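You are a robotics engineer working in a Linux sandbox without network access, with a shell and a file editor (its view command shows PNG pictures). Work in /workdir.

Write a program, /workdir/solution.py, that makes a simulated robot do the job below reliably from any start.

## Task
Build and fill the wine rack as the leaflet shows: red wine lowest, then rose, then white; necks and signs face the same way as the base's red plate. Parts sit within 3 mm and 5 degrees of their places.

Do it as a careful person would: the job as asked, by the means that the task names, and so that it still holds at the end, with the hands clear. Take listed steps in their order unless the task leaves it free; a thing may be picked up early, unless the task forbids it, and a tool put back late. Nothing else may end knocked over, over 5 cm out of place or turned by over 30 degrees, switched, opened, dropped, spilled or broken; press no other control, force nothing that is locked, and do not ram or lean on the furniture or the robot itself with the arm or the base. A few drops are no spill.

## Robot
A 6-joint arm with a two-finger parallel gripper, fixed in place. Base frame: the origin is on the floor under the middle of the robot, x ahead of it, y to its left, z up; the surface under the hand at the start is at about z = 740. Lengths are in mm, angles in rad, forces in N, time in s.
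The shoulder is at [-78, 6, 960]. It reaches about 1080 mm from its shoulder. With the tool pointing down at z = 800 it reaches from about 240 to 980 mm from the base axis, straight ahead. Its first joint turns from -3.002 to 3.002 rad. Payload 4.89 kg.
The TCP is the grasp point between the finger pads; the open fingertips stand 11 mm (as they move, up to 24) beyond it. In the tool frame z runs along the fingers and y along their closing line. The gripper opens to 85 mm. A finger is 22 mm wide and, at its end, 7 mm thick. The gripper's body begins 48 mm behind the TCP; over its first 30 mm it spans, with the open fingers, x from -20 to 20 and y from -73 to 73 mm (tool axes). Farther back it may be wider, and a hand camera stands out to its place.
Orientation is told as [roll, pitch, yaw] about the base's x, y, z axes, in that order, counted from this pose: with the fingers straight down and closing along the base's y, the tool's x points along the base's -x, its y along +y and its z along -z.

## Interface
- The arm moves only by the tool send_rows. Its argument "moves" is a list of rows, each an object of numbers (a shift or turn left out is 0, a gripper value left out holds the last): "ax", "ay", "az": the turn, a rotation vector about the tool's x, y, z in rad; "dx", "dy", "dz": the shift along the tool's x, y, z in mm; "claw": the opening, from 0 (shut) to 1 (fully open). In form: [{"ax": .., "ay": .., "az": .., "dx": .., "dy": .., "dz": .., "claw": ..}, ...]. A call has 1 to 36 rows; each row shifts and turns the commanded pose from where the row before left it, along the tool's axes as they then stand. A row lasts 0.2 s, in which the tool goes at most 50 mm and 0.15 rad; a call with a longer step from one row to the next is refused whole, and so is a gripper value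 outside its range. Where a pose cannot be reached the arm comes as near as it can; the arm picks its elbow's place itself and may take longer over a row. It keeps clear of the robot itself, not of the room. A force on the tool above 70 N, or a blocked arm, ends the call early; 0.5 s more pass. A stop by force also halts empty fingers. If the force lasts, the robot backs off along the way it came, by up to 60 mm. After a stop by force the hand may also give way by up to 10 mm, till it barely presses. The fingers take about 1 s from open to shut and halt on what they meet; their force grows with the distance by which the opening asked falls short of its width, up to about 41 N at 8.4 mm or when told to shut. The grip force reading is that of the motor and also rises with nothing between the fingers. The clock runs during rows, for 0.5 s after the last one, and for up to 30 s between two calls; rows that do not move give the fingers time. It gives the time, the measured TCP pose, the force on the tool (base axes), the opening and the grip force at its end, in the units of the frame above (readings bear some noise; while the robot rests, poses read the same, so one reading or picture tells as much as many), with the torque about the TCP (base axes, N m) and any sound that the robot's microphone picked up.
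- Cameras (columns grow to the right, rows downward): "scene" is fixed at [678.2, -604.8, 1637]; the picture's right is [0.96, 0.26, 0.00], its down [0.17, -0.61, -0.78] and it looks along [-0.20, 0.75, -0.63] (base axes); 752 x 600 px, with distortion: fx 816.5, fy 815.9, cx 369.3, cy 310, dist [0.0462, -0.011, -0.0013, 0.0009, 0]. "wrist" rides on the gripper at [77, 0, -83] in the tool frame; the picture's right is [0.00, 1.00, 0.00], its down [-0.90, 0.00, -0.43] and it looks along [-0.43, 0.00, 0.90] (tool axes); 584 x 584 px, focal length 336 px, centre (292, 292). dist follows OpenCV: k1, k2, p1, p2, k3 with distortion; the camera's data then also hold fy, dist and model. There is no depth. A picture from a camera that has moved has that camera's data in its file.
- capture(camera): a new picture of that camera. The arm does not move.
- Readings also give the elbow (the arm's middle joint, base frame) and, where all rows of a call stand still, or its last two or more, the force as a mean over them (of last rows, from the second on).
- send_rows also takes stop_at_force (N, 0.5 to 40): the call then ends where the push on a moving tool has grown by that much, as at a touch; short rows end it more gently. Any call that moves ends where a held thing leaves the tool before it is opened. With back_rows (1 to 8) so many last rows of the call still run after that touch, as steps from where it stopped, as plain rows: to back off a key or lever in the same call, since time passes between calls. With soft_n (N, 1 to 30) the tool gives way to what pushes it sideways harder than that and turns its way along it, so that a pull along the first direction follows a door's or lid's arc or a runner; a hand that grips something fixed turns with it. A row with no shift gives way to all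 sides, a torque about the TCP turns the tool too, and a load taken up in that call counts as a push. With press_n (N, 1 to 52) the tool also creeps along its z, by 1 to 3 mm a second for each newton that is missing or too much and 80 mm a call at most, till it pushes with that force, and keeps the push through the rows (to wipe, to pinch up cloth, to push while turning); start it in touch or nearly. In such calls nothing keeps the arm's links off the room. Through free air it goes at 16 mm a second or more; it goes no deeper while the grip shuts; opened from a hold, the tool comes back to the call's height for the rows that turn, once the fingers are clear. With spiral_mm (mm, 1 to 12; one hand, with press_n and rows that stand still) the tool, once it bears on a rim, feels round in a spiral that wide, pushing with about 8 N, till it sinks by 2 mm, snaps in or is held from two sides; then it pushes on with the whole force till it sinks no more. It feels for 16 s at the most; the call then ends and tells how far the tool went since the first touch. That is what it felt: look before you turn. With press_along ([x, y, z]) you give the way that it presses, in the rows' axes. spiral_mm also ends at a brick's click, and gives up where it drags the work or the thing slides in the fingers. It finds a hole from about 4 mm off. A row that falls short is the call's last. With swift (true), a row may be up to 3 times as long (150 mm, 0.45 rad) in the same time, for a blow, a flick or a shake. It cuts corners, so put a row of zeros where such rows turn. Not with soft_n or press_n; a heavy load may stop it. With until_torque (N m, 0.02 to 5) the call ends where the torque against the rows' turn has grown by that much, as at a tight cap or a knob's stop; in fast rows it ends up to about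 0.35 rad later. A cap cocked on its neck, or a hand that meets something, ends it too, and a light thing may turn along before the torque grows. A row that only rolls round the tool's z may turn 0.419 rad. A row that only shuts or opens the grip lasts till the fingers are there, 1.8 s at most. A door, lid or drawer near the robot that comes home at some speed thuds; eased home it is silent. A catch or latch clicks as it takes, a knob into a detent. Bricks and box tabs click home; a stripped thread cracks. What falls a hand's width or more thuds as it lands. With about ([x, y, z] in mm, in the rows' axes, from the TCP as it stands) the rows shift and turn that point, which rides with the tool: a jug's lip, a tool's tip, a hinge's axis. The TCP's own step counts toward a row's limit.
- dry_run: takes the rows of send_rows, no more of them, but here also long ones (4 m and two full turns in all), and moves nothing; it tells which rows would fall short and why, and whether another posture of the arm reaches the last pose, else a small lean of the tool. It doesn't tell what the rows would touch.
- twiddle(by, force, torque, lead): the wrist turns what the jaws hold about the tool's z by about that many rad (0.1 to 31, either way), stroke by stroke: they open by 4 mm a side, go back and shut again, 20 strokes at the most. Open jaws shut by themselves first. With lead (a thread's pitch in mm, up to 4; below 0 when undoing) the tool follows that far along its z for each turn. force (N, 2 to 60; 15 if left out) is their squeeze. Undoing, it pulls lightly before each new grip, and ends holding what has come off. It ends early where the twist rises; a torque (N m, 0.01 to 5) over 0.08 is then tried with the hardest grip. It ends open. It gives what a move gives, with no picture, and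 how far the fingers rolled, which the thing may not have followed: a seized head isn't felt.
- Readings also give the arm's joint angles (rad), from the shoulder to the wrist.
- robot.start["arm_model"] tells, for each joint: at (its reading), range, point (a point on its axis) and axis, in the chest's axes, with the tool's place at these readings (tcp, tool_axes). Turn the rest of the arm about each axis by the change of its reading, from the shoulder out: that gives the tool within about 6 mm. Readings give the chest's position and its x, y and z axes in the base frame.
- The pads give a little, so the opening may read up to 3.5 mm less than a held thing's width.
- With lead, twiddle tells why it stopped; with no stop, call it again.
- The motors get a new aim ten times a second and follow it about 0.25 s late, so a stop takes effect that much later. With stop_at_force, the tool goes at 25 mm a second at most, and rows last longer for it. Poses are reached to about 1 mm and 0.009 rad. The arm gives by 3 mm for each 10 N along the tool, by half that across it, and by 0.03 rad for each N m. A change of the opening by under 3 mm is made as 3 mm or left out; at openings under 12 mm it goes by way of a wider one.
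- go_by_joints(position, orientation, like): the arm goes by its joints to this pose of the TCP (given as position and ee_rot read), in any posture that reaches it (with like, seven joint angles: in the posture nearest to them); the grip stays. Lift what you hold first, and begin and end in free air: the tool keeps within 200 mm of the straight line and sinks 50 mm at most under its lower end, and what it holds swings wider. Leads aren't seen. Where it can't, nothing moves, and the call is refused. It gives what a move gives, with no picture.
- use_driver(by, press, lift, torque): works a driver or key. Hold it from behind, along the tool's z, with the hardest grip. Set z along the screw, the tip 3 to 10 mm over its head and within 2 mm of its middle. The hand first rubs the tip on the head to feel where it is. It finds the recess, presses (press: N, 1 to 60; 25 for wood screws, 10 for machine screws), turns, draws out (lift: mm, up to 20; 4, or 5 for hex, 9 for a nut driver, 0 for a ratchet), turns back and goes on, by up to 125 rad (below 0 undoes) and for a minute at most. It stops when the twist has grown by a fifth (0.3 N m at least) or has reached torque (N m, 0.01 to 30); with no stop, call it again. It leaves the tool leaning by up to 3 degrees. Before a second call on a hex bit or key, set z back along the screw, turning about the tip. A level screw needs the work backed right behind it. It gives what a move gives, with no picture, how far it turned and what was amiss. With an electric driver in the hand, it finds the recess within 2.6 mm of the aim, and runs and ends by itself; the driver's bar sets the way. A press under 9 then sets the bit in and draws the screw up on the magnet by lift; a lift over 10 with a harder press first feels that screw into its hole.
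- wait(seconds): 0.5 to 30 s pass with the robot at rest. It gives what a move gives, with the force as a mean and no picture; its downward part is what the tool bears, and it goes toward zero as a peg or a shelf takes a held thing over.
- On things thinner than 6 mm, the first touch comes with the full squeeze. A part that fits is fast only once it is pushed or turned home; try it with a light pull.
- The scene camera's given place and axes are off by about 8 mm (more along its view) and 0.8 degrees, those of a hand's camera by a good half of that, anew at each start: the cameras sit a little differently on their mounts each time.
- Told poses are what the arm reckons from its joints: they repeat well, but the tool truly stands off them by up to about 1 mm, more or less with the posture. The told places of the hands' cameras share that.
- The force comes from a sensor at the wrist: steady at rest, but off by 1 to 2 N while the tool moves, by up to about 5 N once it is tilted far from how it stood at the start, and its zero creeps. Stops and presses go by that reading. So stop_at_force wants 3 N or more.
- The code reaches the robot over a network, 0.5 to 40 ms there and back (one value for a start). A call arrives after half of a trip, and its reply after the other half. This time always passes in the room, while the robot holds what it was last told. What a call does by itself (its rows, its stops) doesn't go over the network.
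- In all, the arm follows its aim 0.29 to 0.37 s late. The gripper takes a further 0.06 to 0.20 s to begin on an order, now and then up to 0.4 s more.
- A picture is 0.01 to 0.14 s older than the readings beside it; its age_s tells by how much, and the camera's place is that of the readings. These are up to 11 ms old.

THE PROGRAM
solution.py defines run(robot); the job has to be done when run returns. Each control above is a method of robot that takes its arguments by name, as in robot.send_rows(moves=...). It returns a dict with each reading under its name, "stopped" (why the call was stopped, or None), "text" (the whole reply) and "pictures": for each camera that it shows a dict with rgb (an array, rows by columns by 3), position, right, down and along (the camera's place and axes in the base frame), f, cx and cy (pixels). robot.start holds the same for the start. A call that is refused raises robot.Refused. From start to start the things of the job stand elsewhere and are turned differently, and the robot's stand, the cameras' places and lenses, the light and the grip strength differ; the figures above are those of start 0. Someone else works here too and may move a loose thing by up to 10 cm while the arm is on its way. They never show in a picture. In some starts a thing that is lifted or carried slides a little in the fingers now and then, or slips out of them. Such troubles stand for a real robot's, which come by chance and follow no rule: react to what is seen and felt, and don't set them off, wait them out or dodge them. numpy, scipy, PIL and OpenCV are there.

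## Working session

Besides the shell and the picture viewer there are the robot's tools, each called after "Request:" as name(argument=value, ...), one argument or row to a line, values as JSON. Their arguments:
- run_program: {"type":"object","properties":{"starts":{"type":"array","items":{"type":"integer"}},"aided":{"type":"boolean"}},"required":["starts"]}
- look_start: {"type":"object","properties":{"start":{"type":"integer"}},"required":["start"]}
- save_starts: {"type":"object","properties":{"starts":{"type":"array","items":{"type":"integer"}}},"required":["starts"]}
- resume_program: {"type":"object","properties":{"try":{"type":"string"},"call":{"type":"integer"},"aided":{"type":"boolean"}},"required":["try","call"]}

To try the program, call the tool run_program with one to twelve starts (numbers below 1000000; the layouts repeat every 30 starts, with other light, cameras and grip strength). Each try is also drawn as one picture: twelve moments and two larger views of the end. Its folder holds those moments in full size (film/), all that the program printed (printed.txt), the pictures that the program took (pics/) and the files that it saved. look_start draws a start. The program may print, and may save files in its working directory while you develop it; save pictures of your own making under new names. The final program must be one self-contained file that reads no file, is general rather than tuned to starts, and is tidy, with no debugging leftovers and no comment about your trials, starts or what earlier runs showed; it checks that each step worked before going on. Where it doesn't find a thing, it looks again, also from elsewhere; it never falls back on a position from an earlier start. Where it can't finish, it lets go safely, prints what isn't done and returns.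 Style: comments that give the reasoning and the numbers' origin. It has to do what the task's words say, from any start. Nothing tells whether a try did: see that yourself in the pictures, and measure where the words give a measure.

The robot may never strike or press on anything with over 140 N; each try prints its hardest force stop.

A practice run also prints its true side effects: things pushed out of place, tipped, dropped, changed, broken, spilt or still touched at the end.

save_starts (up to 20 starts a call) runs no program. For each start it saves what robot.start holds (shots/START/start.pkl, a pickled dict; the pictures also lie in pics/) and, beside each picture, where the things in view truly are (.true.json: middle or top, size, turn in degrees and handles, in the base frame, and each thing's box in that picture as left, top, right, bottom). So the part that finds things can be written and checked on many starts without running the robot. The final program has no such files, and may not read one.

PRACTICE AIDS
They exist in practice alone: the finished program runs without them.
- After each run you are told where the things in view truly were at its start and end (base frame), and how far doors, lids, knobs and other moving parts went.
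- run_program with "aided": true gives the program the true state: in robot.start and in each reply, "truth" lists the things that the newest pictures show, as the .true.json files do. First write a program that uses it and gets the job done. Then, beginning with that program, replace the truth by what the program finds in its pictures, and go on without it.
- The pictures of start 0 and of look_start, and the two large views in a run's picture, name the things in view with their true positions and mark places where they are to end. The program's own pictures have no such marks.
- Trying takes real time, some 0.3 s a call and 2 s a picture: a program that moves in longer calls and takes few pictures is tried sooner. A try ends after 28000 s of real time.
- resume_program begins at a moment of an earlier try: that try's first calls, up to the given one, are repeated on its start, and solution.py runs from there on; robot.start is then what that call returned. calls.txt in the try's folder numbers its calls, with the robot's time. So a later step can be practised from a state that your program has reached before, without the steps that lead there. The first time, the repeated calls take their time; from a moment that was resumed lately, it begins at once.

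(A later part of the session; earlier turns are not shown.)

```bash
cd /workdir && ls && wc -l src/* && cat src/00_head* src/20_parts*
```

```text
S.pkl
b0.py
b1.py
b2.py
b3.py
b4.py
c1.py
c2.py
c3.py
c4.py
c5.py
c6.py
c7.py
c8.py
c9.py
cal.pkl
cases.py
d1.py
d2.py
d3.py
d4.py
d5.py
dev.py
e.py
e1.py
e2.py
e3.py
e4.py
e5.py
ed.py
exp_head.py
fake.py
geo.py
h1.py
h2.py
h3.py
kin.py
lay
lg.sh
mk.sh
mkexp.sh
mkres.py
mont.py
o1.txt
o2.txt
okq.pkl
old_90_job.txt
pics
q.py
q2.py
q3.py
q4.py
q5.py
q6.py
q7.py
q8.py
rect.py
runs
shots
solution.py
src
src_v1
src_v2
st.py
start0
t1.py
t10.py
t2.py
t3.py
t4.py
t5.py
t6.py
t7.py
t8.py
t9.py
tr.py
v
wrap.py
x1.py
x2.py
x3.py
x5.py
    86 src/00_head.py
    63 src/10_kin.py
   200 src/20_parts.py
   153 src/30_view.py
   165 src/40_fit.py
   258 src/50_find.py
   190 src/55_hunt.py
   112 src/60_arm.py
   149 src/70_space.py
   284 src/80_look.py
   496 src/85_plan.py
   246 src/90_job.py
  2402 total
"""Build the wine rack of the leaflet and fill it.

Each of the three levels takes an oak rail (back), a dark rail (front, over the
red plate), two bottles (necks to the front) and two side boards; the two signs
go on top. The notches leave 0.6 mm of play and have 2 mm chamfers, so every
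part is measured with the hand camera by fitting its edges: on the table, in
the fingers, and once more in the rack. Lengths are in mm, angles in rad.
"""
import collections
import functools
import itertools

import cv2
import numpy as np
from scipy.optimize import least_squares
from scipy.spatial.transform import Rotation

# ---------------------------------------------------------------- geometry

EX, EY, EZ = np.eye(3)


def turn(vector):
    return cv2.Rodrigues(np.asarray(vector, float))[0]


def turn_of(matrix):
    return Rotation.from_matrix(matrix).as_rotvec()


def turn_onto(a, b):
    """The least turn that takes one unit vector to another."""
    axis = np.cross(a, b) if a @ b > -0.9999 else EX
    return turn(unit(axis) * np.arccos(np.clip(a @ b, -1, 1)))


def frame(place=(0, 0, 0), axes=np.eye(3)):
    """A pose as a 4 x 4 matrix."""
    pose = np.eye(4)
    pose[:3, :3], pose[:3, 3] = axes, place
    return pose


def level_frame(x, y, z, yaw):
    return frame((x, y, z), turn(EZ * yaw))


def inverse(pose):
    return frame(-pose[:3, :3].T @ pose[:3, 3], pose[:3, :3].T)


def apply(pose, points):
    return np.asarray(points, float) @ pose[:3, :3].T + pose[:3, 3]


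def shifted(pose, by):
    return frame(pose[:3, 3] + by, pose[:3, :3])


def blend(a, b, share):
    """The pose that lies this share of the way from a to b."""
    twist = turn_of(a[:3, :3].T @ b[:3, :3])
    return frame(a[:3, 3] + share * (b[:3, 3] - a[:3, 3]), a[:3, :3] @ turn(share * twist))


def gap(a, b):
    """Distance and angle between two poses."""
    return norm(b[:3, 3] - a[:3, 3]), norm(turn_of(a[:3, :3].T @ b[:3, :3]))


def yaw_of(pose):
    return np.arctan2(pose[1, 0], pose[0, 0])


def wrap(angle, period=2 * np.pi):
    return (angle + period / 2) % period - period / 2


def norm(v):
    return np.sqrt(np.einsum("...i,...i", v, v))


def unit(v):
    return v / np.maximum(norm(v), 1e-9)[..., None]


# ---------------------------------------------------------------- the parts

# Sizes were measured in rectified side views. A part's origin is the middle of
# its underside; x runs along it, y through its thickness and z up.
THICK = 16.0
NOTCH_HALF, NOTCH_DEEP, CHAMFER = 8.6, 6.0, 2.0
BOARD_X, RAIL_Y, CRADLE_X = 92.0, 55.0, 40.0  # where boards, rails and bottles lie in the rack
BOTTLE_R, CAP_R, BOTTLE_LENGTH, CAP_FROM = 26.0, 14.0, 188.0, 146.4
BOTTLE_SIDE = np.array([(0, 22), (1.2, 24.6), (5, BOTTLE_R), (105, BOTTLE_R), (114, 24.8), (120, 22.3), (131, 14.6),
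                        (137, 13.6), (CAP_FROM - 0.1, 13), (CAP_FROM, 13.7), (153, CAP_R), (186.5, CAP_R),
                        (187.5, 12.4)])  # height and radius
WINE_RIM = (9.4, 24.0)  # where the wine seems to end: a stronger edge than the foot, and easily taken for it


def notch(x, mouth, floor):
    """Outline of a chamfered notch, from left to right."""
    lead = mouth + np.sign(floor - mouth) * CHAMFER
    half = [(NOTCH_HALF + CHAMFER, mouth), (NOTCH_HALF + 1e-3, lead), (NOTCH_HALF, floor)]
    return [(x - d, z) for d, z in half] + [(x + d, z) for d, z in half[::-1]]


def cradle(radius, floor, mouth):
    """Outline of a round cradle, from left to right."""
    angles = np.linspace(-1, 1, 7) * np.arccos(1 - (mouth - floor) / radius)
    return list(zip(CRADLE_X + radius * np.sin(angles), floor + radius * (1 - np.cos(angles))))


def mirrored(half):
    return np.array([(-x, z) for x, z in half[::-1]] + half, float)


class Prism:
    """A slab cut to an upper and a lower outline (each given for x > 0)."""

    def __init__(self, upper, lower, thick=THICK, pose=np.eye(4)):
        self.upper, self.lower, self.pose = mirrored(upper), mirrored(lower), pose
        self.low = np.array([self.lower[0, 0], -thick / 2, self.lower[:, 1].min()])
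        self.high = np.array([self.lower[-1, 0], thick / 2, self.upper[:, 1].max()])
        ring = np.vstack([self.lower, self.upper[::-1]])
        ring = np.c_[ring[:, 0], np.zeros(len(ring)), ring[:, 1]]
        after = np.roll(ring, -1, 0)
        outward = unit(np.cross(EY, after - ring))
        edges = []  # each as two ends and the normals of its two faces
        for a, b, face, before in zip(ring, after, outward, np.roll(outward, 1, 0)):
            side = EY * thick / 2
            edges += [(a + side, b + side, face, EY), (a - side, b - side, face, -EY)]
            if face @ before < 0.8:  # a flatter crease does not show
                edges.append((a - side, a + side, face, before))
        self.edges = np.array(edges) @ pose[:3, :3].T
        self.edges[:, :2] += pose[:3, 3]

    def hides(self, eye, points, grown):
        """Which of the points lie behind this slab (all in the part's axes)."""
        into = inverse(self.pose)
        eye, way = apply(into, eye), apply(into, points) - apply(into, eye)
        way[np.abs(way) < 1e-9] = 1e-9
        cuts = np.array([(self.low - grown - eye) / way, (self.high + grown - eye) / way])
        enter, leave = np.maximum(cuts.min(0).max(1), 0), np.minimum(cuts.max(0).min(1), 1)
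        hidden = enter < leave
        steps = enter[hidden, None] + (leave - enter)[hidden, None] * np.linspace(0, 1, 16)
        x = eye[0] + steps * way[hidden, :1]
        z = eye[2] + steps * way[hidden, 2:]
        under = np.minimum(np.interp(x - grown, *self.upper.T), np.interp(x + grown, *self.upper.T))
        over = np.maximum(np.interp(x - grown, *self.lower.T), np.interp(x + grown, *self.lower.T))
        hidden[hidden] = ((z < under + grown) & (z > over - grown)).any(1)
        return hidden


def bar(half, height, notch_x, top):
    return [Prism(top + [(half, height)], notch(notch_x, 0, NOTCH_DEEP) + [(half, 0)])]


PLATE = 18.0  # the base's plate, without its two cleats
LEAN = np.radians(30.8)
PRISMS = {
    "oak rail": bar(118, 36, BOARD_X, cradle(27.0, 22, 36) + notch(BOARD_X, 36, 30)),
    "dark rail": bar(118, 44, BOARD_X, cradle(14.6, 34, 44) + notch(BOARD_X, 44, 30)),
    "side board": bar(81, 66, RAIL_Y, notch(RAIL_Y, 66, 60)),
    "red sign": bar(118, 34, BOARD_X, []),
    "black sign": bar(118, 72, BOARD_X, []),
    "base": [Prism([(125, PLATE)], [(125, 0)], 180)] + [
        Prism(notch(RAIL_Y, 36, 30) + [(81, 36)], [(81, PLATE)], pose=level_frame(x, 0, 0, np.pi / 2))
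        for x in (-BOARD_X, BOARD_X)],
    # The leaflet's face leans back from its lower edge, which is 6 mm over the table; it faces its -y.
    "leaflet": [Prism([(212, 300)], [(212, 0)], 0.1, frame(6 * EZ, turn(-EX * LEAN)))],
}
WINES = ("red wine", "rose wine", "white wine")


class Thing:
    """A part of the job, with the pose in which it was last seen."""

    def __init__(self, kind, pose):
        self.kind, self.pose = kind, pose
        self.is_bottle = kind in WINES
        self.faced = True  # whether the model's front is known to be the thing's
        self.level = True  # whether it rests squarely on the table, on whichever side
        self.moves = 0  # how often it was picked up
        self.misfits = 0  # how often it was found to sit badly in the rack
        if self.is_bottle:
            self.low = np.array([-BOTTLE_R, -BOTTLE_R, 0])
            self.high = np.array([BOTTLE_R, BOTTLE_R, BOTTLE_LENGTH])
        elif kind == "leaflet":  # with the foot behind it
            self.low, self.high = np.array([-212.0, 0, 0]), np.array([212.0, 210, 265])
        else:
            self.low, self.high = PRISMS[kind][0].low, PRISMS[kind][0].high.copy()
            self.high[2] = PRISMS[kind][-1].high[2]

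    @property
    def middle(self):
        return apply(self.pose, (self.low + self.high) / 2)

    @property
    def upright(self):
        return self.pose[2, 2] > 0.7

    def corners(self):
        return apply(self.pose, list(itertools.product(*zip(self.low, self.high))))

    def resting(self, up):
        """Its pose over the origin of a table, with this direction of its own pointing up."""
        axes = turn_onto(up, EZ)
        height = BOTTLE_R if self.is_bottle and abs(up[2]) < 0.5 else np.abs(up) @ (self.high - self.low) / 2
        return frame(height * EZ - axes @ (self.low + self.high) / 2, axes)

    def distance(self, points):
        """How far the points are outside of it (notches and cradles count as filled); below zero inside."""
        p = apply(inverse(self.pose), points)
        if self.is_bottle:
            beyond = [np.stack([norm(p[..., :2]) - np.interp(p[..., 2], *BOTTLE_SIDE.T),
                                np.abs(p[..., 2] - BOTTLE_LENGTH / 2) - BOTTLE_LENGTH / 2], -1)]
        elif self.kind == "leaflet":
            beyond = [np.maximum(self.low - p, p - self.high)]
            beyond[0][..., 1] = np.maximum(p[..., 1] - self.high[1], p @ [0, -np.cos(LEAN), np.sin(LEAN)] - 3)
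        else:
            local = [(prism, apply(inverse(prism.pose), p)) for prism in PRISMS[self.kind]]
            beyond = [np.maximum(prism.low - q, q - prism.high) for prism, q in local]
        return np.min([norm(np.maximum(out, 0)) + np.minimum(out.max(-1), 0) for out in beyond], 0)

    def hides(self, eye, points, grown):
        """Which points the thing, grown by so much, hides from the eye."""
        way = unit(points - eye)
        along = way @ (self.middle - eye)
        near = norm(self.middle - eye - way * along[:, None]) < norm(self.high - self.low) / 2 + 5
        hidden = np.zeros(len(points), bool)
        if not near.any():
            return hidden
        if self.is_bottle:
            reach = np.minimum(along[near, None] + np.linspace(-100, 100, 41), norm(points[near] - eye)[:, None])
            hidden[near] = (self.distance(eye + way[near, None] * reach[..., None]) < grown).any(1)
        else:
            into = inverse(self.pose)
            for prism in PRISMS[self.kind]:
                hidden[near] |= prism.hides(apply(into, eye), apply(into, points[near]), grown)
        return hidden

    def outline(self, eye, pitch):
        """Points on the edges that face the eye, `pitch` rad apart, and their directions."""
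        eye = apply(inverse(self.pose), eye)
        if self.is_bottle:
            ends = bottle_edges(eye, clear=self.kind != "red wine")
        else:
            edges = np.vstack([prism.edges for prism in PRISMS[self.kind]])
            facing = np.einsum("ijk,ik->ij", edges[:, 2:], eye - edges[:, 0]) > 0
            ends = edges[facing.any(1), :2]
        span = ends[:, 1] - ends[:, 0]
        length = np.cumsum(norm(unit(ends[:, 1] - eye) - unit(ends[:, 0] - eye)) / pitch)
        count = np.diff(np.round(length), prepend=0).astype(int)
        edge = np.repeat(np.arange(len(ends)), count)
        share = (np.arange(len(edge)) - (np.cumsum(count) - count)[edge] + 0.5) / count[edge]
        points = ends[edge, 0] + span[edge] * share[:, None]
        return apply(self.pose, points), unit(span[edge]) @ self.pose[:3, :3].T


def bottle_edges(eye, clear):
    """The bottle's contour, the cap's lower rim and, in clear glass, the wine's, as short lines in its axes.

    Each cone of the profile turns away from the eye at some angle round the
    axis; the contour runs along it there, and along the rims from cone to cone.
    """
    toward, far = np.arctan2(eye[1], eye[0]), max(np.hypot(eye[0], eye[1]), 1e-3)
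    z, radius = BOTTLE_SIDE.T
    cosine = (radius[:-1] + np.diff(radius) / np.diff(z) * (eye[2] - z[:-1])) / far
    angle = np.arccos(np.clip(np.r_[eye[2] - z[0], cosine * 1e-6, z[-1] - eye[2]] * 1e6, -1, 1))
    lines = [((k, angle[k + 1]), (k + 1, angle[k + 1])) for k in np.flatnonzero(np.abs(cosine) < 1)]
    for k in range(len(z)):
        if z[k] == CAP_FROM or not 125 < z[k] < 150:  # the neck is hollow, so its rims make no contour
            first, last = (0, np.pi) if z[k] == CAP_FROM else angle[k:k + 2]
            arc = np.linspace(first, last, int(abs(last - first) / 0.3) + 2)
            lines += [((k, a), (k, b)) for a, b in zip(arc, arc[1:])]
    lines = np.array(lines)
    index, angle = np.tile(lines[..., 0].astype(int), (2, 1)), toward + np.vstack([lines[..., 1], -lines[..., 1]])
    z, radius = z[index], radius[index]
    if clear and abs(eye[2] - WINE_RIM[0]) < 1.3 * (far - BOTTLE_R):  # seen more steeply, the glass displaces it
        arc = toward + np.linspace(-0.9, 0.9, 7)
        angle = np.vstack([angle, np.c_[arc[:-1], arc[1:]]])
        z, radius = [np.vstack([rows, np.full((6, 2), value)]) for rows, value in zip((z, radius), WINE_RIM)]
    return np.dstack([radius * np.cos(angle), radius * np.sin(angle), z])
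```

```bash
cd /workdir && cat src/90_job*
```

```text
# ---------------------------------------------------------------- doing the job

IN_HAND = np.array([3, 0.7, 2, 0.004, 0.04, 0.004])  # a part can slide and turn along the pads, hardly across
PATIENCE = 24  # moves and setbacks allowed for one step of the leaflet
TOUCH, PUSH = 8.0, 20.0  # N: to find the seat, and to get a part down a chamfer on which it sticks


class GiveUp(Exception):
    """The job cannot be finished."""


class Builder(Planner):
    """Carries out the planner's moves and checks each stage."""

    def __init__(self, robot):
        super().__init__(robot)
        self.move = None  # the move in hand
        self.puts = 0  # how often the held part was tried at its goal

    def holds(self):
        return -4.5 < self.arm.opening - self.move.grasp.width < 2  # the pads give by up to 3.5 mm

    def view_from_above(self, thing, near=None):
        height = max(self.table.z + 380 - thing.middle[2], 260)
        return self.view_of(thing.middle, 70 * unit((HUB - thing.middle) * [1, 1, 0]) + height * EZ, near)

    def pick(self):
        """Looks from above, then from close by, feels its way in and grips the part."""
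        part, grasp = self.move.part, self.move.grasp
        views = self.view_from_above(part, joints_for(backed(part.pose @ grasp.pose, BACK)))
        if views:
            self.confirm(part, views)
            self.inspect(views)
        if not self.travel(backed(part.pose @ grasp.pose, BACK), grasp.opening):
            self.shunned.append(part.pose @ grasp.pose)
            raise Setback(f"there is no way to the {part.kind}")
        self.confirm(part, views + [self.look()])
        tool = part.pose @ grasp.pose
        self.arm.line(backed(tool, BACK - 25))
        met = self.arm.feel(tool)
        if not met:
            self.arm.grip(0)
        print("   gripped", met, self.arm.opening, self.arm.reading["grasp_force"], self.arm.force, np.round(gap(tool, self.arm.pose), 3))  #DEV
        if met or not self.holds():
            self.shunned.append(tool)
            self.arm.grip(grasp.opening)
            self.arm.line(backed(tool, BACK), pace=0.3)
            raise Setback(f"the grip on the {part.kind} failed", part.middle)
        return tool

    def lift(self, tool):
        """Takes up the gripped part. What the hand missed `tool` by stays in the grip, except across the pads."""
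        miss = inverse(self.arm.pose) @ tool
        miss = frame(miss[:3, 3] * [1, 0, 1], turn(turn_of(miss[:3, :3]) * EY))
        self.things.remove(self.move.part)
        self.move.part.moves += 1
        self.load, self.puts = (self.move.part, miss @ inverse(self.move.grasp.held)), 0
        self.arm.line(shifted(self.arm.pose, HOVER * EZ), pace=0.2)

    def measure_grip(self, view):
        """Fits the held part in a picture; if it has slid far, it is sought first."""
        part, axes = self.load[0], view.tool[:3, :3]
        expected, fits = Thing(part.kind, part.pose), []
        for ranges in ({}, {0: 14, 2: 12, 4: 0.12}, {0: 24, 2: 18, 4: 0.3}):
            part.pose = expected.pose
            if ranges:
                snap([part], [view], [], ranges, axes)
            refine([[part]], [view], [], IN_HAND, axes, widths=(4, 2.5, 1.5, 1))
            fits.append((support(part, [view], [])[0] - 0.05 * len(fits), part.pose))
            if fits[-1][0] > needed_support(part) + 0.25:
                break
        share, part.pose = max(fits, key=lambda fit: fit[0])
        print("   in hand", [round(f[0], 2) for f in fits], np.round(axes.T @ (part.middle - expected.middle), 2), np.round(axes.T @ turn_of(part.pose[:3, :3] @ expected.pose[:3, :3].T), 3))  #DEV
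        if not self.holds() or share < needed_support(part) - 0.1:
            raise Setback(f"the {part.kind} is not in the fingers as it was")
        self.load = (part, inverse(view.tool) @ part.pose)

    def sight(self):
        """One picture measures both the held part and the rack, so the arm's and the camera's errors cancel."""
        view = self.look()
        self.measure_grip(view)
        if self.move.place is not None and self.support(self.rack, [view])[1] > 40:
            self.confirm(self.base, [view])
        return view

    def put(self):
        """Sets the held part down at the move's goal, which for a place in the rack follows the base."""
        part, place, width = self.load[0], self.move.place, self.move.grasp.width
        self.puts += 1

        def goal():
            return self.move.goal if place is None else self.base.pose @ place

        def tool(height):
            return shifted(goal() @ spin @ inverse(self.load[1]), height * EZ)

        leg, spin = self.best_put(part, goal(), inverse(self.load[1]), width, self.fixed, self.loose)
        if spin is None or leg.blockers:
            raise Setback(f"there is no room to set the {part.kind} down")
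        for way in self.space.exits(tool(HOVER), width, self.load, BOTTLE_LENGTH)[:1]:
            if self.travel(arm_points(way[-1])[0]):
                self.inspect([self.sight()])
        if not self.travel(tool(HOVER)):
            self.shunned.append(tool(0))
            raise Setback(f"there is no way to set the {part.kind} down")
        for _ in range(3):
            self.sight()
            print("   off", np.round(tool(HOVER)[:3, 3] - self.arm.pose[:3, 3], 2), round(gap(tool(HOVER), self.arm.pose)[1], 4))  #DEV
            self.arm.line(tool(26), pace=0.2)
            self.arm.feel(tool(-4), 2.0, TOUCH)
            print("   down", np.round(self.arm.pose[:3, 3] - tool(0)[:3, 3], 2), self.arm.force)  #DEV
            if place is not None and not part.is_bottle and self.arm.pose[2, 3] > tool(2.5)[2, 3]:
                self.arm.feel(tool(-8), 2.0, PUSH)
                print("   pushed", np.round(self.arm.pose[:3, 3] - tool(0)[:3, 3], 2), self.arm.force)  #DEV
            if self.arm.pose[2, 3] < tool(3.2)[2, 3]:
                break
            self.arm.line(tool(HOVER), pace=0.2)
        else:
            raise Setback(f"the {part.kind} does not go home", goal()[:3, 3])
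        part.pose, part.level = goal() @ spin, place is None
        self.let_go()
        if place is None:
            self.confirm(part, self.view_from_above(part) or [self.look()])
        else:
            views = self.view_of(part.middle, 260 * EZ) or [self.look()]
            self.confirm(self.base, views)
            self.steady(views)
            part.pose, self.built[part] = goal() @ spin, place
            self.audit(views, part)

    def let_go(self):
        self.arm.grip(release_opening(self.move.grasp.width))
        self.things.append(self.load[0])
        self.load = None
        self.arm.line(backed(self.arm.pose, LEAVE), pace=0.3)

    def put_back(self):
        """Lowers the held part by feel onto a free spot, or else where it is; returns the place."""
        part, width = self.load[0], self.move.grasp.width
        ups = [rest.up for rest in sorted(rests(part.kind), key=lambda rest: abs(rest.up[0]))]  # on end last
        for spot in (spot for up in ups for spot in self.free_spots(part, up)[:40]):
            leg, spin = self.best_put(part, spot, inverse(self.load[1]), width, self.fixed, self.loose)
            if spin is not None and not leg.blockers:
                if self.travel(shifted(spot @ spin @ inverse(self.load[1]), 70 * EZ)):
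                    break
        while not self.arm.feel(shifted(self.arm.pose, -100 * EZ)) and self.arm.pose[2, 3] > self.table.z + 30:
            pass
        part.pose, part.level = self.arm.pose @ self.load[1], False
        square(part, self.table)
        self.let_go()
        return part.middle

    def slide(self):
        """Slides the base by its cleat, or a part before the shut fingers, over the table."""
        part, start = self.move.part, self.arm.pose
        self.arm.feel(shifted(start, self.move.goal[:3, 3] - part.pose[:3, 3]), 5.0, PUSH)
        part.pose = shifted(part.pose, (self.arm.pose - start)[:3, 3] * [1, 1, 0])
        part.moves += 1
        self.arm.grip(self.move.grasp.opening)
        self.arm.line(backed(self.arm.pose, LEAVE), pace=0.3)
        self.confirm(part, self.view_from_above(part) or [self.look()])

    def advance(self):
        """Makes one move toward the leaflet's next step."""
        if self.base is None:
            self.take_stock()
        if self.base is None:
            raise GiveUp("the base was not found")
        self.ensure_faced(self.base)
        steps = self.steps_left()
        kind = steps[0][0]
        if not any(t.kind == kind for t in self.loose):
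            self.take_stock()
        for thing in [t for t in self.loose if t.kind == kind and abs(t.pose[2, 1]) < 0.3]:
            self.ensure_faced(thing)
        self.move = self.choose(steps)
        if self.move.cost == np.inf:
            done = self.steps_done()
            later = [part for part in done[done.index(None):] if part]
            if not later:
                raise GiveUp(f"no {kind} can be brought to its place")
            del self.built[later[-1]]  # it may be in the way of a part that has to be set again
            return
        print(" ==", len(self.built), self.move.part.kind, self.move.place is not None, "t", round(self.arm.reading["clock"]), "cost", round(self.move.cost, 2), round(self.move.grasp.cost, 2), self.move.goal[2, :3].round())  #DEV
        tool = self.pick()
        if self.slides(self.move):
            self.slide()
        else:
            self.lift(tool)
            self.put()

    def recover(self, setback):
        """Finds out what is in the hand and what has changed on the table."""
        place = setback.place
        if self.load:
            self.arm.grip(0)
            if self.arm.opening < 8:  # half of the thinnest part
                print(f"The {self.load[0].kind} has slipped out.")
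                place, self.load = self.arm.pose[:3, 3], None
                self.arm.robot.wait(seconds=3)  # for it to stop rolling
        elif self.arm.reading["grasp_force"] > 10 and self.arm.opening > 8:  # stopped while dragging the base
            self.arm.grip(release_opening(self.arm.opening))
        if place is not None:
            self.search(place)

    def build(self):
        setback, most, tries = None, -1, 0
        while not self.base or self.steps_left() or setback:
            most, tries = (len(self.built), 0) if len(self.built) > most else (most, tries + 1)
            if tries > PATIENCE:
                raise GiveUp("too many tries have failed")
            try:
                if setback:
                    self.recover(setback)
                elif not self.load:
                    self.advance()
                elif self.puts < 2 and self.holds():
                    self.put()
                else:
                    self.search(self.put_back())
                setback = None
            except Setback as new:
                print(f"Setback: {new}.")
                print("   at", len(self.built), self.arm.pose[:3, 3].round(), self.arm.opening)  #DEV
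                setback = new

    def withdraw(self):
        """Puts down what is held, and takes the hand up into free air."""
        if self.load:
            self.put_back()
        for way in self.space.exits(self.arm.pose, self.arm.opening, None, UNSEEN)[:1]:
            self.travel(arm_points(way[-1])[0])


def run(robot):
    builder = Builder(robot)
    try:
        builder.build()
        print("The rack is built and filled.")
    except (GiveUp, robot.Refused) as reason:
        left = [kind for kind, _ in builder.steps_left()] if builder.base else ["everything"]
        print(f"Stopped, as {reason}. Not done: {', '.join(left)}.")
    try:
        builder.withdraw()
    except Setback as setback:
        print(f"The hand may not be clear: {setback}.")
```

```bash
cd /workdir && cat src/80_look* src/30_view*
```

```text
# ---------------------------------------------------------------- looking round

TABLE_Z = 740.0  # as the task gives it
UNSEEN = 290.0  # before the survey, the hand keeps above the leaflet's height
# The survey's rings round the arm's first axis: radius, the hand's turn and its outward lean.
# The turns differ so that the camera's mount can be fitted; the lean shows the far side.
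RINGS = [(440, 1.4, 0.0), (590, -0.9, 0.0), (790, 2.5, 0.0), (720, 0.0, 0.25)]
SIGHT = unit(np.array([-0.17, 0, 1.0]))  # through the middle of the picture's free part, in tool axes
SPINS = np.radians(np.arange(0, 360, 30))
FACED = ("base", "red sign", "black sign")  # these have a front, which is their -y
HALF_TURN = frame(axes=turn(EZ * np.pi))


def camera_pose(eye, axes):
    return frame(eye - axes @ MOUNT[:3, 3], axes)


def effort(a, b):
    """Roughly how many rows it takes from one set of joint angles to another."""
    return norm((a - b) * [14, 14, 10, 7, 7, 7])


class Scout:
    """Keeps the model of the table true to what the camera sees."""

    def __init__(self, robot):
        self.arm, self.lens = Arm(robot), Lens()
        self.table = Table(TABLE_Z, self.arm.pose[:3, 3])
        self.things = []
        self.space = Space(self.table, self.things)
        self.built = {}  # each part in the rack, with its place in the base's axes
        self.anchor = None  # the base's pose, as a mean over many pictures
        self.load = None  # the held part, with its pose in the tool frame
        self.random = np.random.default_rng(0)
        self.table.learn(View(robot.start["pictures"]["wrist"], self.arm.opening, self.lens))

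    @property
    def base(self):
        return next((t for t in self.things if t.kind == "base"), None)

    @property
    def rack(self):
        return [self.base, *self.built]

    @property
    def everything(self):
        return self.things + ([self.load[0]] if self.load else [])

    def group(self, thing):
        """What moves as one with a thing."""
        return self.rack if thing is self.base else [thing]

    def missing(self):
        have = [t.kind for t in self.everything]
        return {kind: count - have.count(kind) for kind, count in STOCK.items() if count > have.count(kind)}

    def look(self):
        view = self.arm.look(self.lens)
        if self.load:
            self.load[0].pose = view.tool @ self.load[1]
        return view

    def travel(self, goal, opening=None, floors=(BOTTLE_LENGTH, 0.0)):
        """Goes to a pose, if there is a way: over the bottles' height if it can, in case one was moved."""
        legs = self.space.route(self.arm.pose, goal, opening or self.arm.opening, self.load, floors)
        return bool(legs) and self.arm.follow(legs, opening, 0.8 if self.load else 1.0)

    def snapshot(self, pose, floors=(BOTTLE_LENGTH, 0.0)):
        """A picture of the table from a pose, in a list that is empty if there is no way there."""
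        roomy = self.space.room([joints_for(pose)], self.arm.opening, self.load) >= TRAVEL_GAP
        if not (roomy and self.travel(pose, None, floors)):
            return []
        view = self.look()
        if self.load:
            view.mask(self.load[0].corners())
        return [view]

    def survey(self, phase):
        """Pictures of the whole table from 510 mm above it and 210 mm apart, the nearest first."""
        todo, views = [], []
        for radius, spin, lean in RINGS:
            for angle in np.arange(-2.8 + phase * 210 / radius, 2.8, 210 / radius):
                eye = np.array([HUB[0] + radius * np.cos(angle), radius * np.sin(angle), TABLE_Z + 510])
                pose = camera_pose(eye, turn(EZ * (angle + spin)) @ turn(-EY * lean) @ DOWN)
                q = joints_for(pose)
                todo += [(eye, pose, q)] if q is not None and strain(q) < np.inf else []
        while True:
            here = self.arm.joints
            todo.sort(key=lambda item: effort(item[2], here))
            for k, (eye, pose, _) in enumerate(todo):
                new = self.snapshot(pose, (UNSEEN,)) if self.table.inside(eye) > (-40 if views else -250) else []
                if new:
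                    views += new
                    self.table.learn(new[0])
                    del todo[k]
                    break
            else:
                return views

    def view_of(self, target, offset, near=None):
        """A picture of a point from about this offset; nearer to the arm's foot where reach runs out."""
        here = self.arm.joints if near is None else near
        for back in range(0, 400, 50):
            eye = target + offset - back * unit((target + offset - HUB) * [1, 1, 0])
            sight, options = unit(target - eye), []
            for spin in SPINS:
                axes = turn(EZ * spin) @ DOWN
                pose = camera_pose(eye, turn_onto(axes @ SIGHT, sight) @ axes)
                q = joints_for(pose)
                if q is not None and strain(q) == 0:
                    options.append((effort(q, here), pose))
            for _, pose in sorted(options, key=lambda option: option[0])[:4]:
                views = self.snapshot(pose)
                if views:
                    return views
        return []

    def add(self, things, views):
        for thing in things:
            self.things.append(thing)
            thing.faced = thing.kind not in FACED or self.face(thing, views)

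    def register(self, views, low, high, lens=None):
        """Forgets what the views show to be gone from between two corners of the table, and finds what is missing."""
        def shown(thing):
            within = np.all((thing.middle[:2] > low + 60) & (thing.middle[:2] < high - 60))
            return within and support(thing, views, self.things)[1] > 60

        if self.built and shown(self.base):
            if not self.locate(self.rack, views):
                snap(self.rack, views, self.things, {0: 20, 1: 20, 5: 0.1}, np.eye(3))
                self.locate(self.rack, views)
            self.audit(views)
        for thing in [t for t in self.things if t not in (self.rack if self.built else [])]:
            if shown(thing) and not self.locate([thing], views, extra=0 if thing.kind == "leaflet" else SURE):
                self.things.remove(thing)
        if not self.things:  # at first all stands upright
            self.add(find(self.table, views, self.missing(), [], low, high, lens), views)
        while self.missing():
            thing = find_fallen(self.table, views, self.missing(), self.things, self.random)
            found = [thing] if thing else find(self.table, views, self.missing(), self.things, low, high)
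            if not found:
                break
            self.add(found, views)
            for thing in found: print("   found", thing.kind, thing.middle.round(), thing.pose[2, :3].round(2), thing.level)  #DEV

    def take_stock(self):
        """Surveys the table; once more, from other places, if something is missing."""
        for phase in (0.0, 0.5):
            views = self.survey(phase)
            fresh = self.lens.doubt > 3 and len(views) > 2
            if fresh:
                calibrate_by_features(self.lens, views)
                self.lens.doubt = 3.0
                for view in views:
                    view.mask_hand()
            if views and self.table.samples:
                self.register(views, self.table.hull.min(0) - 60, self.table.hull.max(0) + 60,
                              self.lens if fresh else None)
            if not self.missing():
                return

    def search(self, place):
        """Looks round a place where something has changed, and then everywhere if need be."""
        centre, views = np.r_[place[:2], self.table.z + 30], []
        for angle in bearing(centre) + (self.random.random() + np.arange(5)) * 0.4 * np.pi:
            offset = np.array([130 * np.cos(angle), 130 * np.sin(angle), 410])
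            views += self.view_of(centre, offset) or self.view_of(centre, offset + 120 * EZ)
        if views:
            self.register(views, centre[:2] - 300, centre[:2] + 300)
        if self.missing():
            self.take_stock()

    def locate(self, group, views, spread=None, extra=0.0):
        """Fits a rigid group anew; leaves it as it was, and says so, if it isn't there."""
        before = [t.pose for t in group]
        if spread is None:
            spread = ON_TABLE if group[0].level else IN_PLACE
        if group[0].is_bottle and not group[0].upright:  # its long contour would hold it at any place along itself
            snap(group, views, self.everything, {2: 14}, before[0][:3, :3])
        refine([group], views, self.everything, spread, widths=(4, 2.5, 1.5, 1))
        share, count = self.support(group, views)
        print("   locate", group[0].kind, len(group), round(share, 2), count, np.round(gap(before[0], group[0].pose), 3))  #DEV
        if share > needed_support(group[0]) + extra:
            return True
        for thing, pose in zip(group, before):
            thing.pose = pose
        return False

    def support(self, group, views):
        shares, counts = np.array([support(t, views, self.everything) for t in group]).T
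        return shares @ counts / max(counts.sum(), 1), counts.sum()

    def confirm(self, thing, views):
        """Fits a thing anew. The newest view must agree by itself, as it may have moved since the others."""
        group = self.group(thing)
        found = self.locate(group, views)
        share, count = self.support(group, views[-1:])
        if not found or (count > 40 and share < needed_support(thing) - 0.1):
            raise Setback(f"the {thing.kind} is not where it was", thing.middle)

    def inspect(self, views):
        """Checks that nothing else in these views has been moved."""
        for thing in [t for t in self.things if t not in self.built and t.kind != "leaflet"]:
            share, count = self.support(self.group(thing), views)
            if count > 60 and share < needed_support(thing) - 0.12:
                self.confirm(thing, views)

    def steady(self, views):
        """Draws the rack halfway toward where its base has been seen so far.

        High up, the fit rests on the upper parts, whose small errors would add up from level to level.
        The base's own place repeats to 0.4 mm; the more of it shows, the more a picture counts for it.
        """
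        fitted = self.base.pose
        if self.anchor is None or np.any(np.greater(gap(self.anchor, fitted), (2.5, 0.02))):  # it was moved
            self.anchor = fitted
        self.anchor = blend(self.anchor, fitted, min(support(self.base, views, self.things)[1] / 800, 0.5))
        print("   anchor", np.round(fitted[:3, :3].T @ (fitted - self.anchor)[:3, 3], 2), support(self.base, views, self.things)[1])  #DEV
        for thing in self.rack:
            thing.pose = blend(fitted, self.anchor, 0.5) @ inverse(fitted) @ thing.pose

    def is_down(self, part, views):
        """Whether a bar is down in its notches: on a chamfer it would stand 4 mm high at one end at least."""
        expected = Thing(part.kind, part.pose)
        found = self.locate([part], views, IN_PLACE)
        rise, part.pose = np.abs((part.corners() - expected.corners())[:, 2]).max(), expected.pose
        print("   seat", rise.round(1))  #DEV
        return found and rise < 3.2

    def is_in_place(self, part, views, allowed):
        """Whether a part in the rack lies this near to its place.

        The model keeps the play that it has taken up, so that the next part is aimed by the base and not by it.
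        """
        before, right = part.pose, Thing(part.kind, self.base.pose @ self.built[part])
        found = self.locate([part], views, SEATED)
        print("   sits", part.kind, found, np.round(self.base.pose[:3, :3].T @ (part.middle - right.middle), 2), round(gap(part.pose, before)[1], 3))  #DEV
        return found and norm(part.middle - right.middle) < allowed and gap(part.pose, before)[1] < 0.05

    def audit(self, views, newest=None):
        """Measures the rack's topmost parts; one that sits badly counts as loose again.

        The task allows 3 mm, and the measurement is good to 0.6 mm. A new bottle, which nothing guides
        along itself, has to do better, as it can still shift. After each failure a little less is asked.
        """
        for part in reversed(list(self.built)):
            if over(part, list(self.built)) or support(part, views, self.everything)[1] < 40:
                continue
            allowed = min((1.4 if part is newest and part.is_bottle else 2.4) + 0.4 * part.misfits, 2.8)
            down = part is not newest or part.is_bottle or self.is_down(part, views)
            if not (down and self.is_in_place(part, views, allowed)):
                print(f"The {part.kind} does not sit well.")
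                part.misfits += 1
                del self.built[part]

    def face(self, thing, views, last_resort=False):
        """Turns the model so that its front has the red plate or the lettering, if the views show which."""
        front, back = face_marks(self.table, thing, views, self.things)
        print("   marks", thing.kind, front, back)  #DEV
        if last_resort and (front is None) != (back is None):  # a blank face tells where the other is
            front, back = (2 - back, back) if front is None else (front, 2 - front)
        if max(front or 0, back or 0) < 1:
            return False
        if (back or 0) > (front or 0):
            thing.pose = thing.pose @ HALF_TURN
        return True

    def ensure_faced(self, thing):
        """Looks at a thing's long sides, the nearer first, till its front is known."""
        views = []
        toward = thing.pose[:3, 1] * np.sign(thing.pose[:3, 1] @ (HUB - thing.middle))
        for out, up in ((170, 240), (-170, 240), (110, 260), (-110, 260), (200, 340), (-200, 340)):
            new = [] if thing.faced else self.view_of(
                thing.middle + np.sign(out) * thing.high[1] * toward, out * toward + up * EZ)
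            if new:
                views += new
                self.confirm(thing, views)
                thing.faced = self.face(thing, views)
        thing.faced = thing.faced or self.face(thing, views, last_resort=True)
        if not thing.faced:
            raise Setback(f"the front of the {thing.kind} does not show", thing.middle)


# ---------------------------------------------------------------- the hand and its camera

# The camera's pose in the tool frame, as the pictures' data give it.
MOUNT = frame((77.95, -0.7, -82.77), np.array([(0, 1, 0), (-0.9027, 0, -0.4303), (-0.4303, 0, 0.9027)]).T)
MOUNT[:3, :3] = turn(turn_of(MOUNT[:3, :3]))
MOUNT_SPREAD = np.array([4.0] * 3 + [0.007] * 3)  # the task: a good half of 8 mm and 0.8 degrees
MAX_OPENING = 85.0


def fingertip(opening):
    """How far the tips stand beyond the TCP: they swing on links 57.5 mm long."""
    return np.sqrt(57.5 ** 2 - (opening / 2 - 5.5) ** 2) - 33.0


def hand_boxes(opening):
    """The gripper as boxes (low and high corner in the tool frame), from side views of it."""
    tip, w = fingertip(opening), opening / 2
    finger = [((-11, w, tip - 20), (11, w + 8, tip)),  # the pad
              ((-11, w, tip - 38), (11, w + 12, tip - 20)),
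              ((-14, w + 1, tip - 50), (14, w + 22, tip - 38)),  # the knuckle
              ((-14, w + 14, tip - 62), (14, w + 33, tip - 43))]
    for share in np.linspace(0, 1, 5):  # the inner and the outer link, each as a chain of boxes
        y, z = (1 - share) * (w + 8) + share * 14, (1 - share) * (tip - 46) - share * 66
        finger.append(((-20, y - 7, z - 7), (20, y + 7, z + 6)))
        y, z = (1 - share) * (w + 25) + share * (w / 2 + 44), (1 - share) * (tip - 55) - share * 88
        finger.append(((-14, y - 9, z - 7), (14, y + 8, z + 7)))
    other = [((a[0], -b[1], a[2]), (b[0], -a[1], b[2])) for a, b in finger]
    body = [((-20, -24, -60), (20, 24, -48)), ((-20, -42, -100), (20, 42, -60)),  # the palm
            ((-58, -17, -130), (-28, 17, -80))]  # a box opposite the camera
    return np.array(finger + other + body, float)


class View:
    """A picture of the hand camera, with what is needed to measure in it."""

    def __init__(self, picture, opening, lens):
        self.lens = lens
        self.rgb = np.ascontiguousarray(picture["rgb"], np.uint8)
        self.smooth = cv2.GaussianBlur(self.rgb.astype(np.float32), (0, 0), 0.8)
        self.f, self.centre = picture["f"], np.array([picture["cx"], picture["cy"]]) - 0.5
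        axes = np.array([picture["right"], picture["down"], picture["along"]]).T
        self.told = frame(picture["position"], turn(turn_of(axes)))
        self.tool = self.told @ inverse(MOUNT)
        self.sway = np.eye(4)  # this one posture's share of the arm's error
        self.opening = opening
        self.mask_hand()

    @property
    def pose(self):
        return self.told @ self.lens.offset @ self.sway

    @property
    def eye(self):
        return self.pose[:3, 3]

    def mask_hand(self):
        """Marks the pixels that the gripper leaves free."""
        self.free = np.pad(np.ones(np.subtract(self.smooth.shape[:2], 4), np.uint8), 2)
        pad = self.lens.doubt
        for low, high in hand_boxes(self.opening):
            self.mask(apply(self.tool, list(itertools.product(*zip(low - pad, high + pad)))))

    def mask(self, points):
        """Takes the convex body with these corners out of the free pixels."""
        local = apply(inverse(self.pose), points)
        pixels = local[:, :2] / np.maximum(local[:, 2:], 5) * self.f + self.centre
        cv2.fillConvexPoly(self.free, cv2.convexHull(pixels.round().astype(np.int32)), 0)

    def pixels(self, points):
        local = apply(inverse(self.pose), points)
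        ahead = local[..., 2:] > 10
        return np.where(ahead, local[..., :2] / np.maximum(local[..., 2:], 10) * self.f + self.centre, -1e4)

    def rays(self, pixels):
        flat = (np.asarray(pixels, float) - self.centre) / self.f
        return np.concatenate([flat, np.ones(flat.shape[:-1] + (1,))], -1) @ self.pose[:3, :3].T

    def on_plane(self, pixels, z):
        rays = self.rays(pixels)
        return self.eye + rays * ((z - self.eye[2]) / np.minimum(rays[..., 2], -1e-3))[..., None]

    def sample(self, image, pixels):
        """The image's values at these pixels; 0 outside of it."""
        if not pixels.size:
            return np.zeros(pixels.shape[:-1] + image.shape[2:], image.dtype)
        grid = pixels.reshape(len(pixels), -1, 2).astype(np.float32)
        return cv2.remap(image, grid, None, cv2.INTER_LINEAR).reshape(pixels.shape[:-1] + image.shape[2:])

    def sees(self, points, blockers=(), grown=1.5):
        """Which points lie in the picture, behind neither the hand nor these things."""
        seen = self.sample(self.free, self.pixels(points)) > 0
        for thing in blockers:
            if seen.any():
                seen[seen] = ~thing.hides(self.eye, points[seen], grown)
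        return seen


class Lens:
    """What is known about how the camera truly sits on its mount."""

    def __init__(self):
        self.offset = np.eye(4)
        self.doubt = 9.0  # mm by which the hand may show beside its expected place


def twist_frame(twist):
    return frame(twist[:3], turn(twist[3:]))


def calibrate_by_features(lens, views):
    """First estimate of the mount: rays to the same feature must meet.

    The pictures are taken with the hand turned to different sides, which sets
    the mount's error apart from the features' unknown places.
    """
    sift = cv2.SIFT_create(contrastThreshold=0.015)
    found = [sift.detectAndCompute(cv2.cvtColor(v.rgb, cv2.COLOR_RGB2GRAY), v.free)
             for v in views]
    pairs = []
    for i, j in itertools.combinations(range(len(views)), 2):
        if norm(views[i].eye - views[j].eye) > 400 or min(len(found[i][0]), len(found[j][0])) < 2:
            continue
        for best, second in cv2.BFMatcher().knnMatch(found[i][1], found[j][1], k=2):
            if best.distance < 0.75 * second.distance:
                pairs.append((i, j, *found[i][0][best.queryIdx].pt, *found[j][0][best.trainIdx].pt))
    if len(pairs) < 30:
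        return
    pairs = np.array(pairs)
    told = np.array([v.told for v in views])
    sights = [(told[pairs[:, k].astype(int)],
               unit(np.c_[(pairs[:, 2 + 2 * k:4 + 2 * k] - views[0].centre) / views[0].f, np.ones(len(pairs))]))
              for k in (0, 1)]

    def misses(twist):
        """By how many pixels each pair of rays misses, and how far away they pass."""
        (a, u), (b, v) = [((p @ twist_frame(twist))[:, :3, 3],
                           np.einsum("nij,nj->ni", (p @ twist_frame(twist))[:, :3, :3], ray)) for p, ray in sights]
        across = np.cross(u, v)
        depth = np.sum(np.cross(b - a, v) * across, 1) / np.maximum(norm(across) ** 2, 1e-9)
        return np.sum((b - a) * unit(across), 1) / np.maximum(depth, 100) * views[0].f, depth

    twist = np.zeros(6)
    for scale in (4.0, 1.5, 0.7):
        miss, depth = misses(twist)
        good = (np.abs(miss) < 5 * scale) & (depth > 200) & (depth < 1600)

        def costs(t):  # a false match counts little more than a poor one; the task's spread holds the rest
            return np.r_[np.arctan(misses(t)[0][good] / scale), 2 * t / MOUNT_SPREAD]

        twist = least_squares(costs, twist, x_scale=MOUNT_SPREAD).x
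    lens.offset = twist_frame(twist)
```

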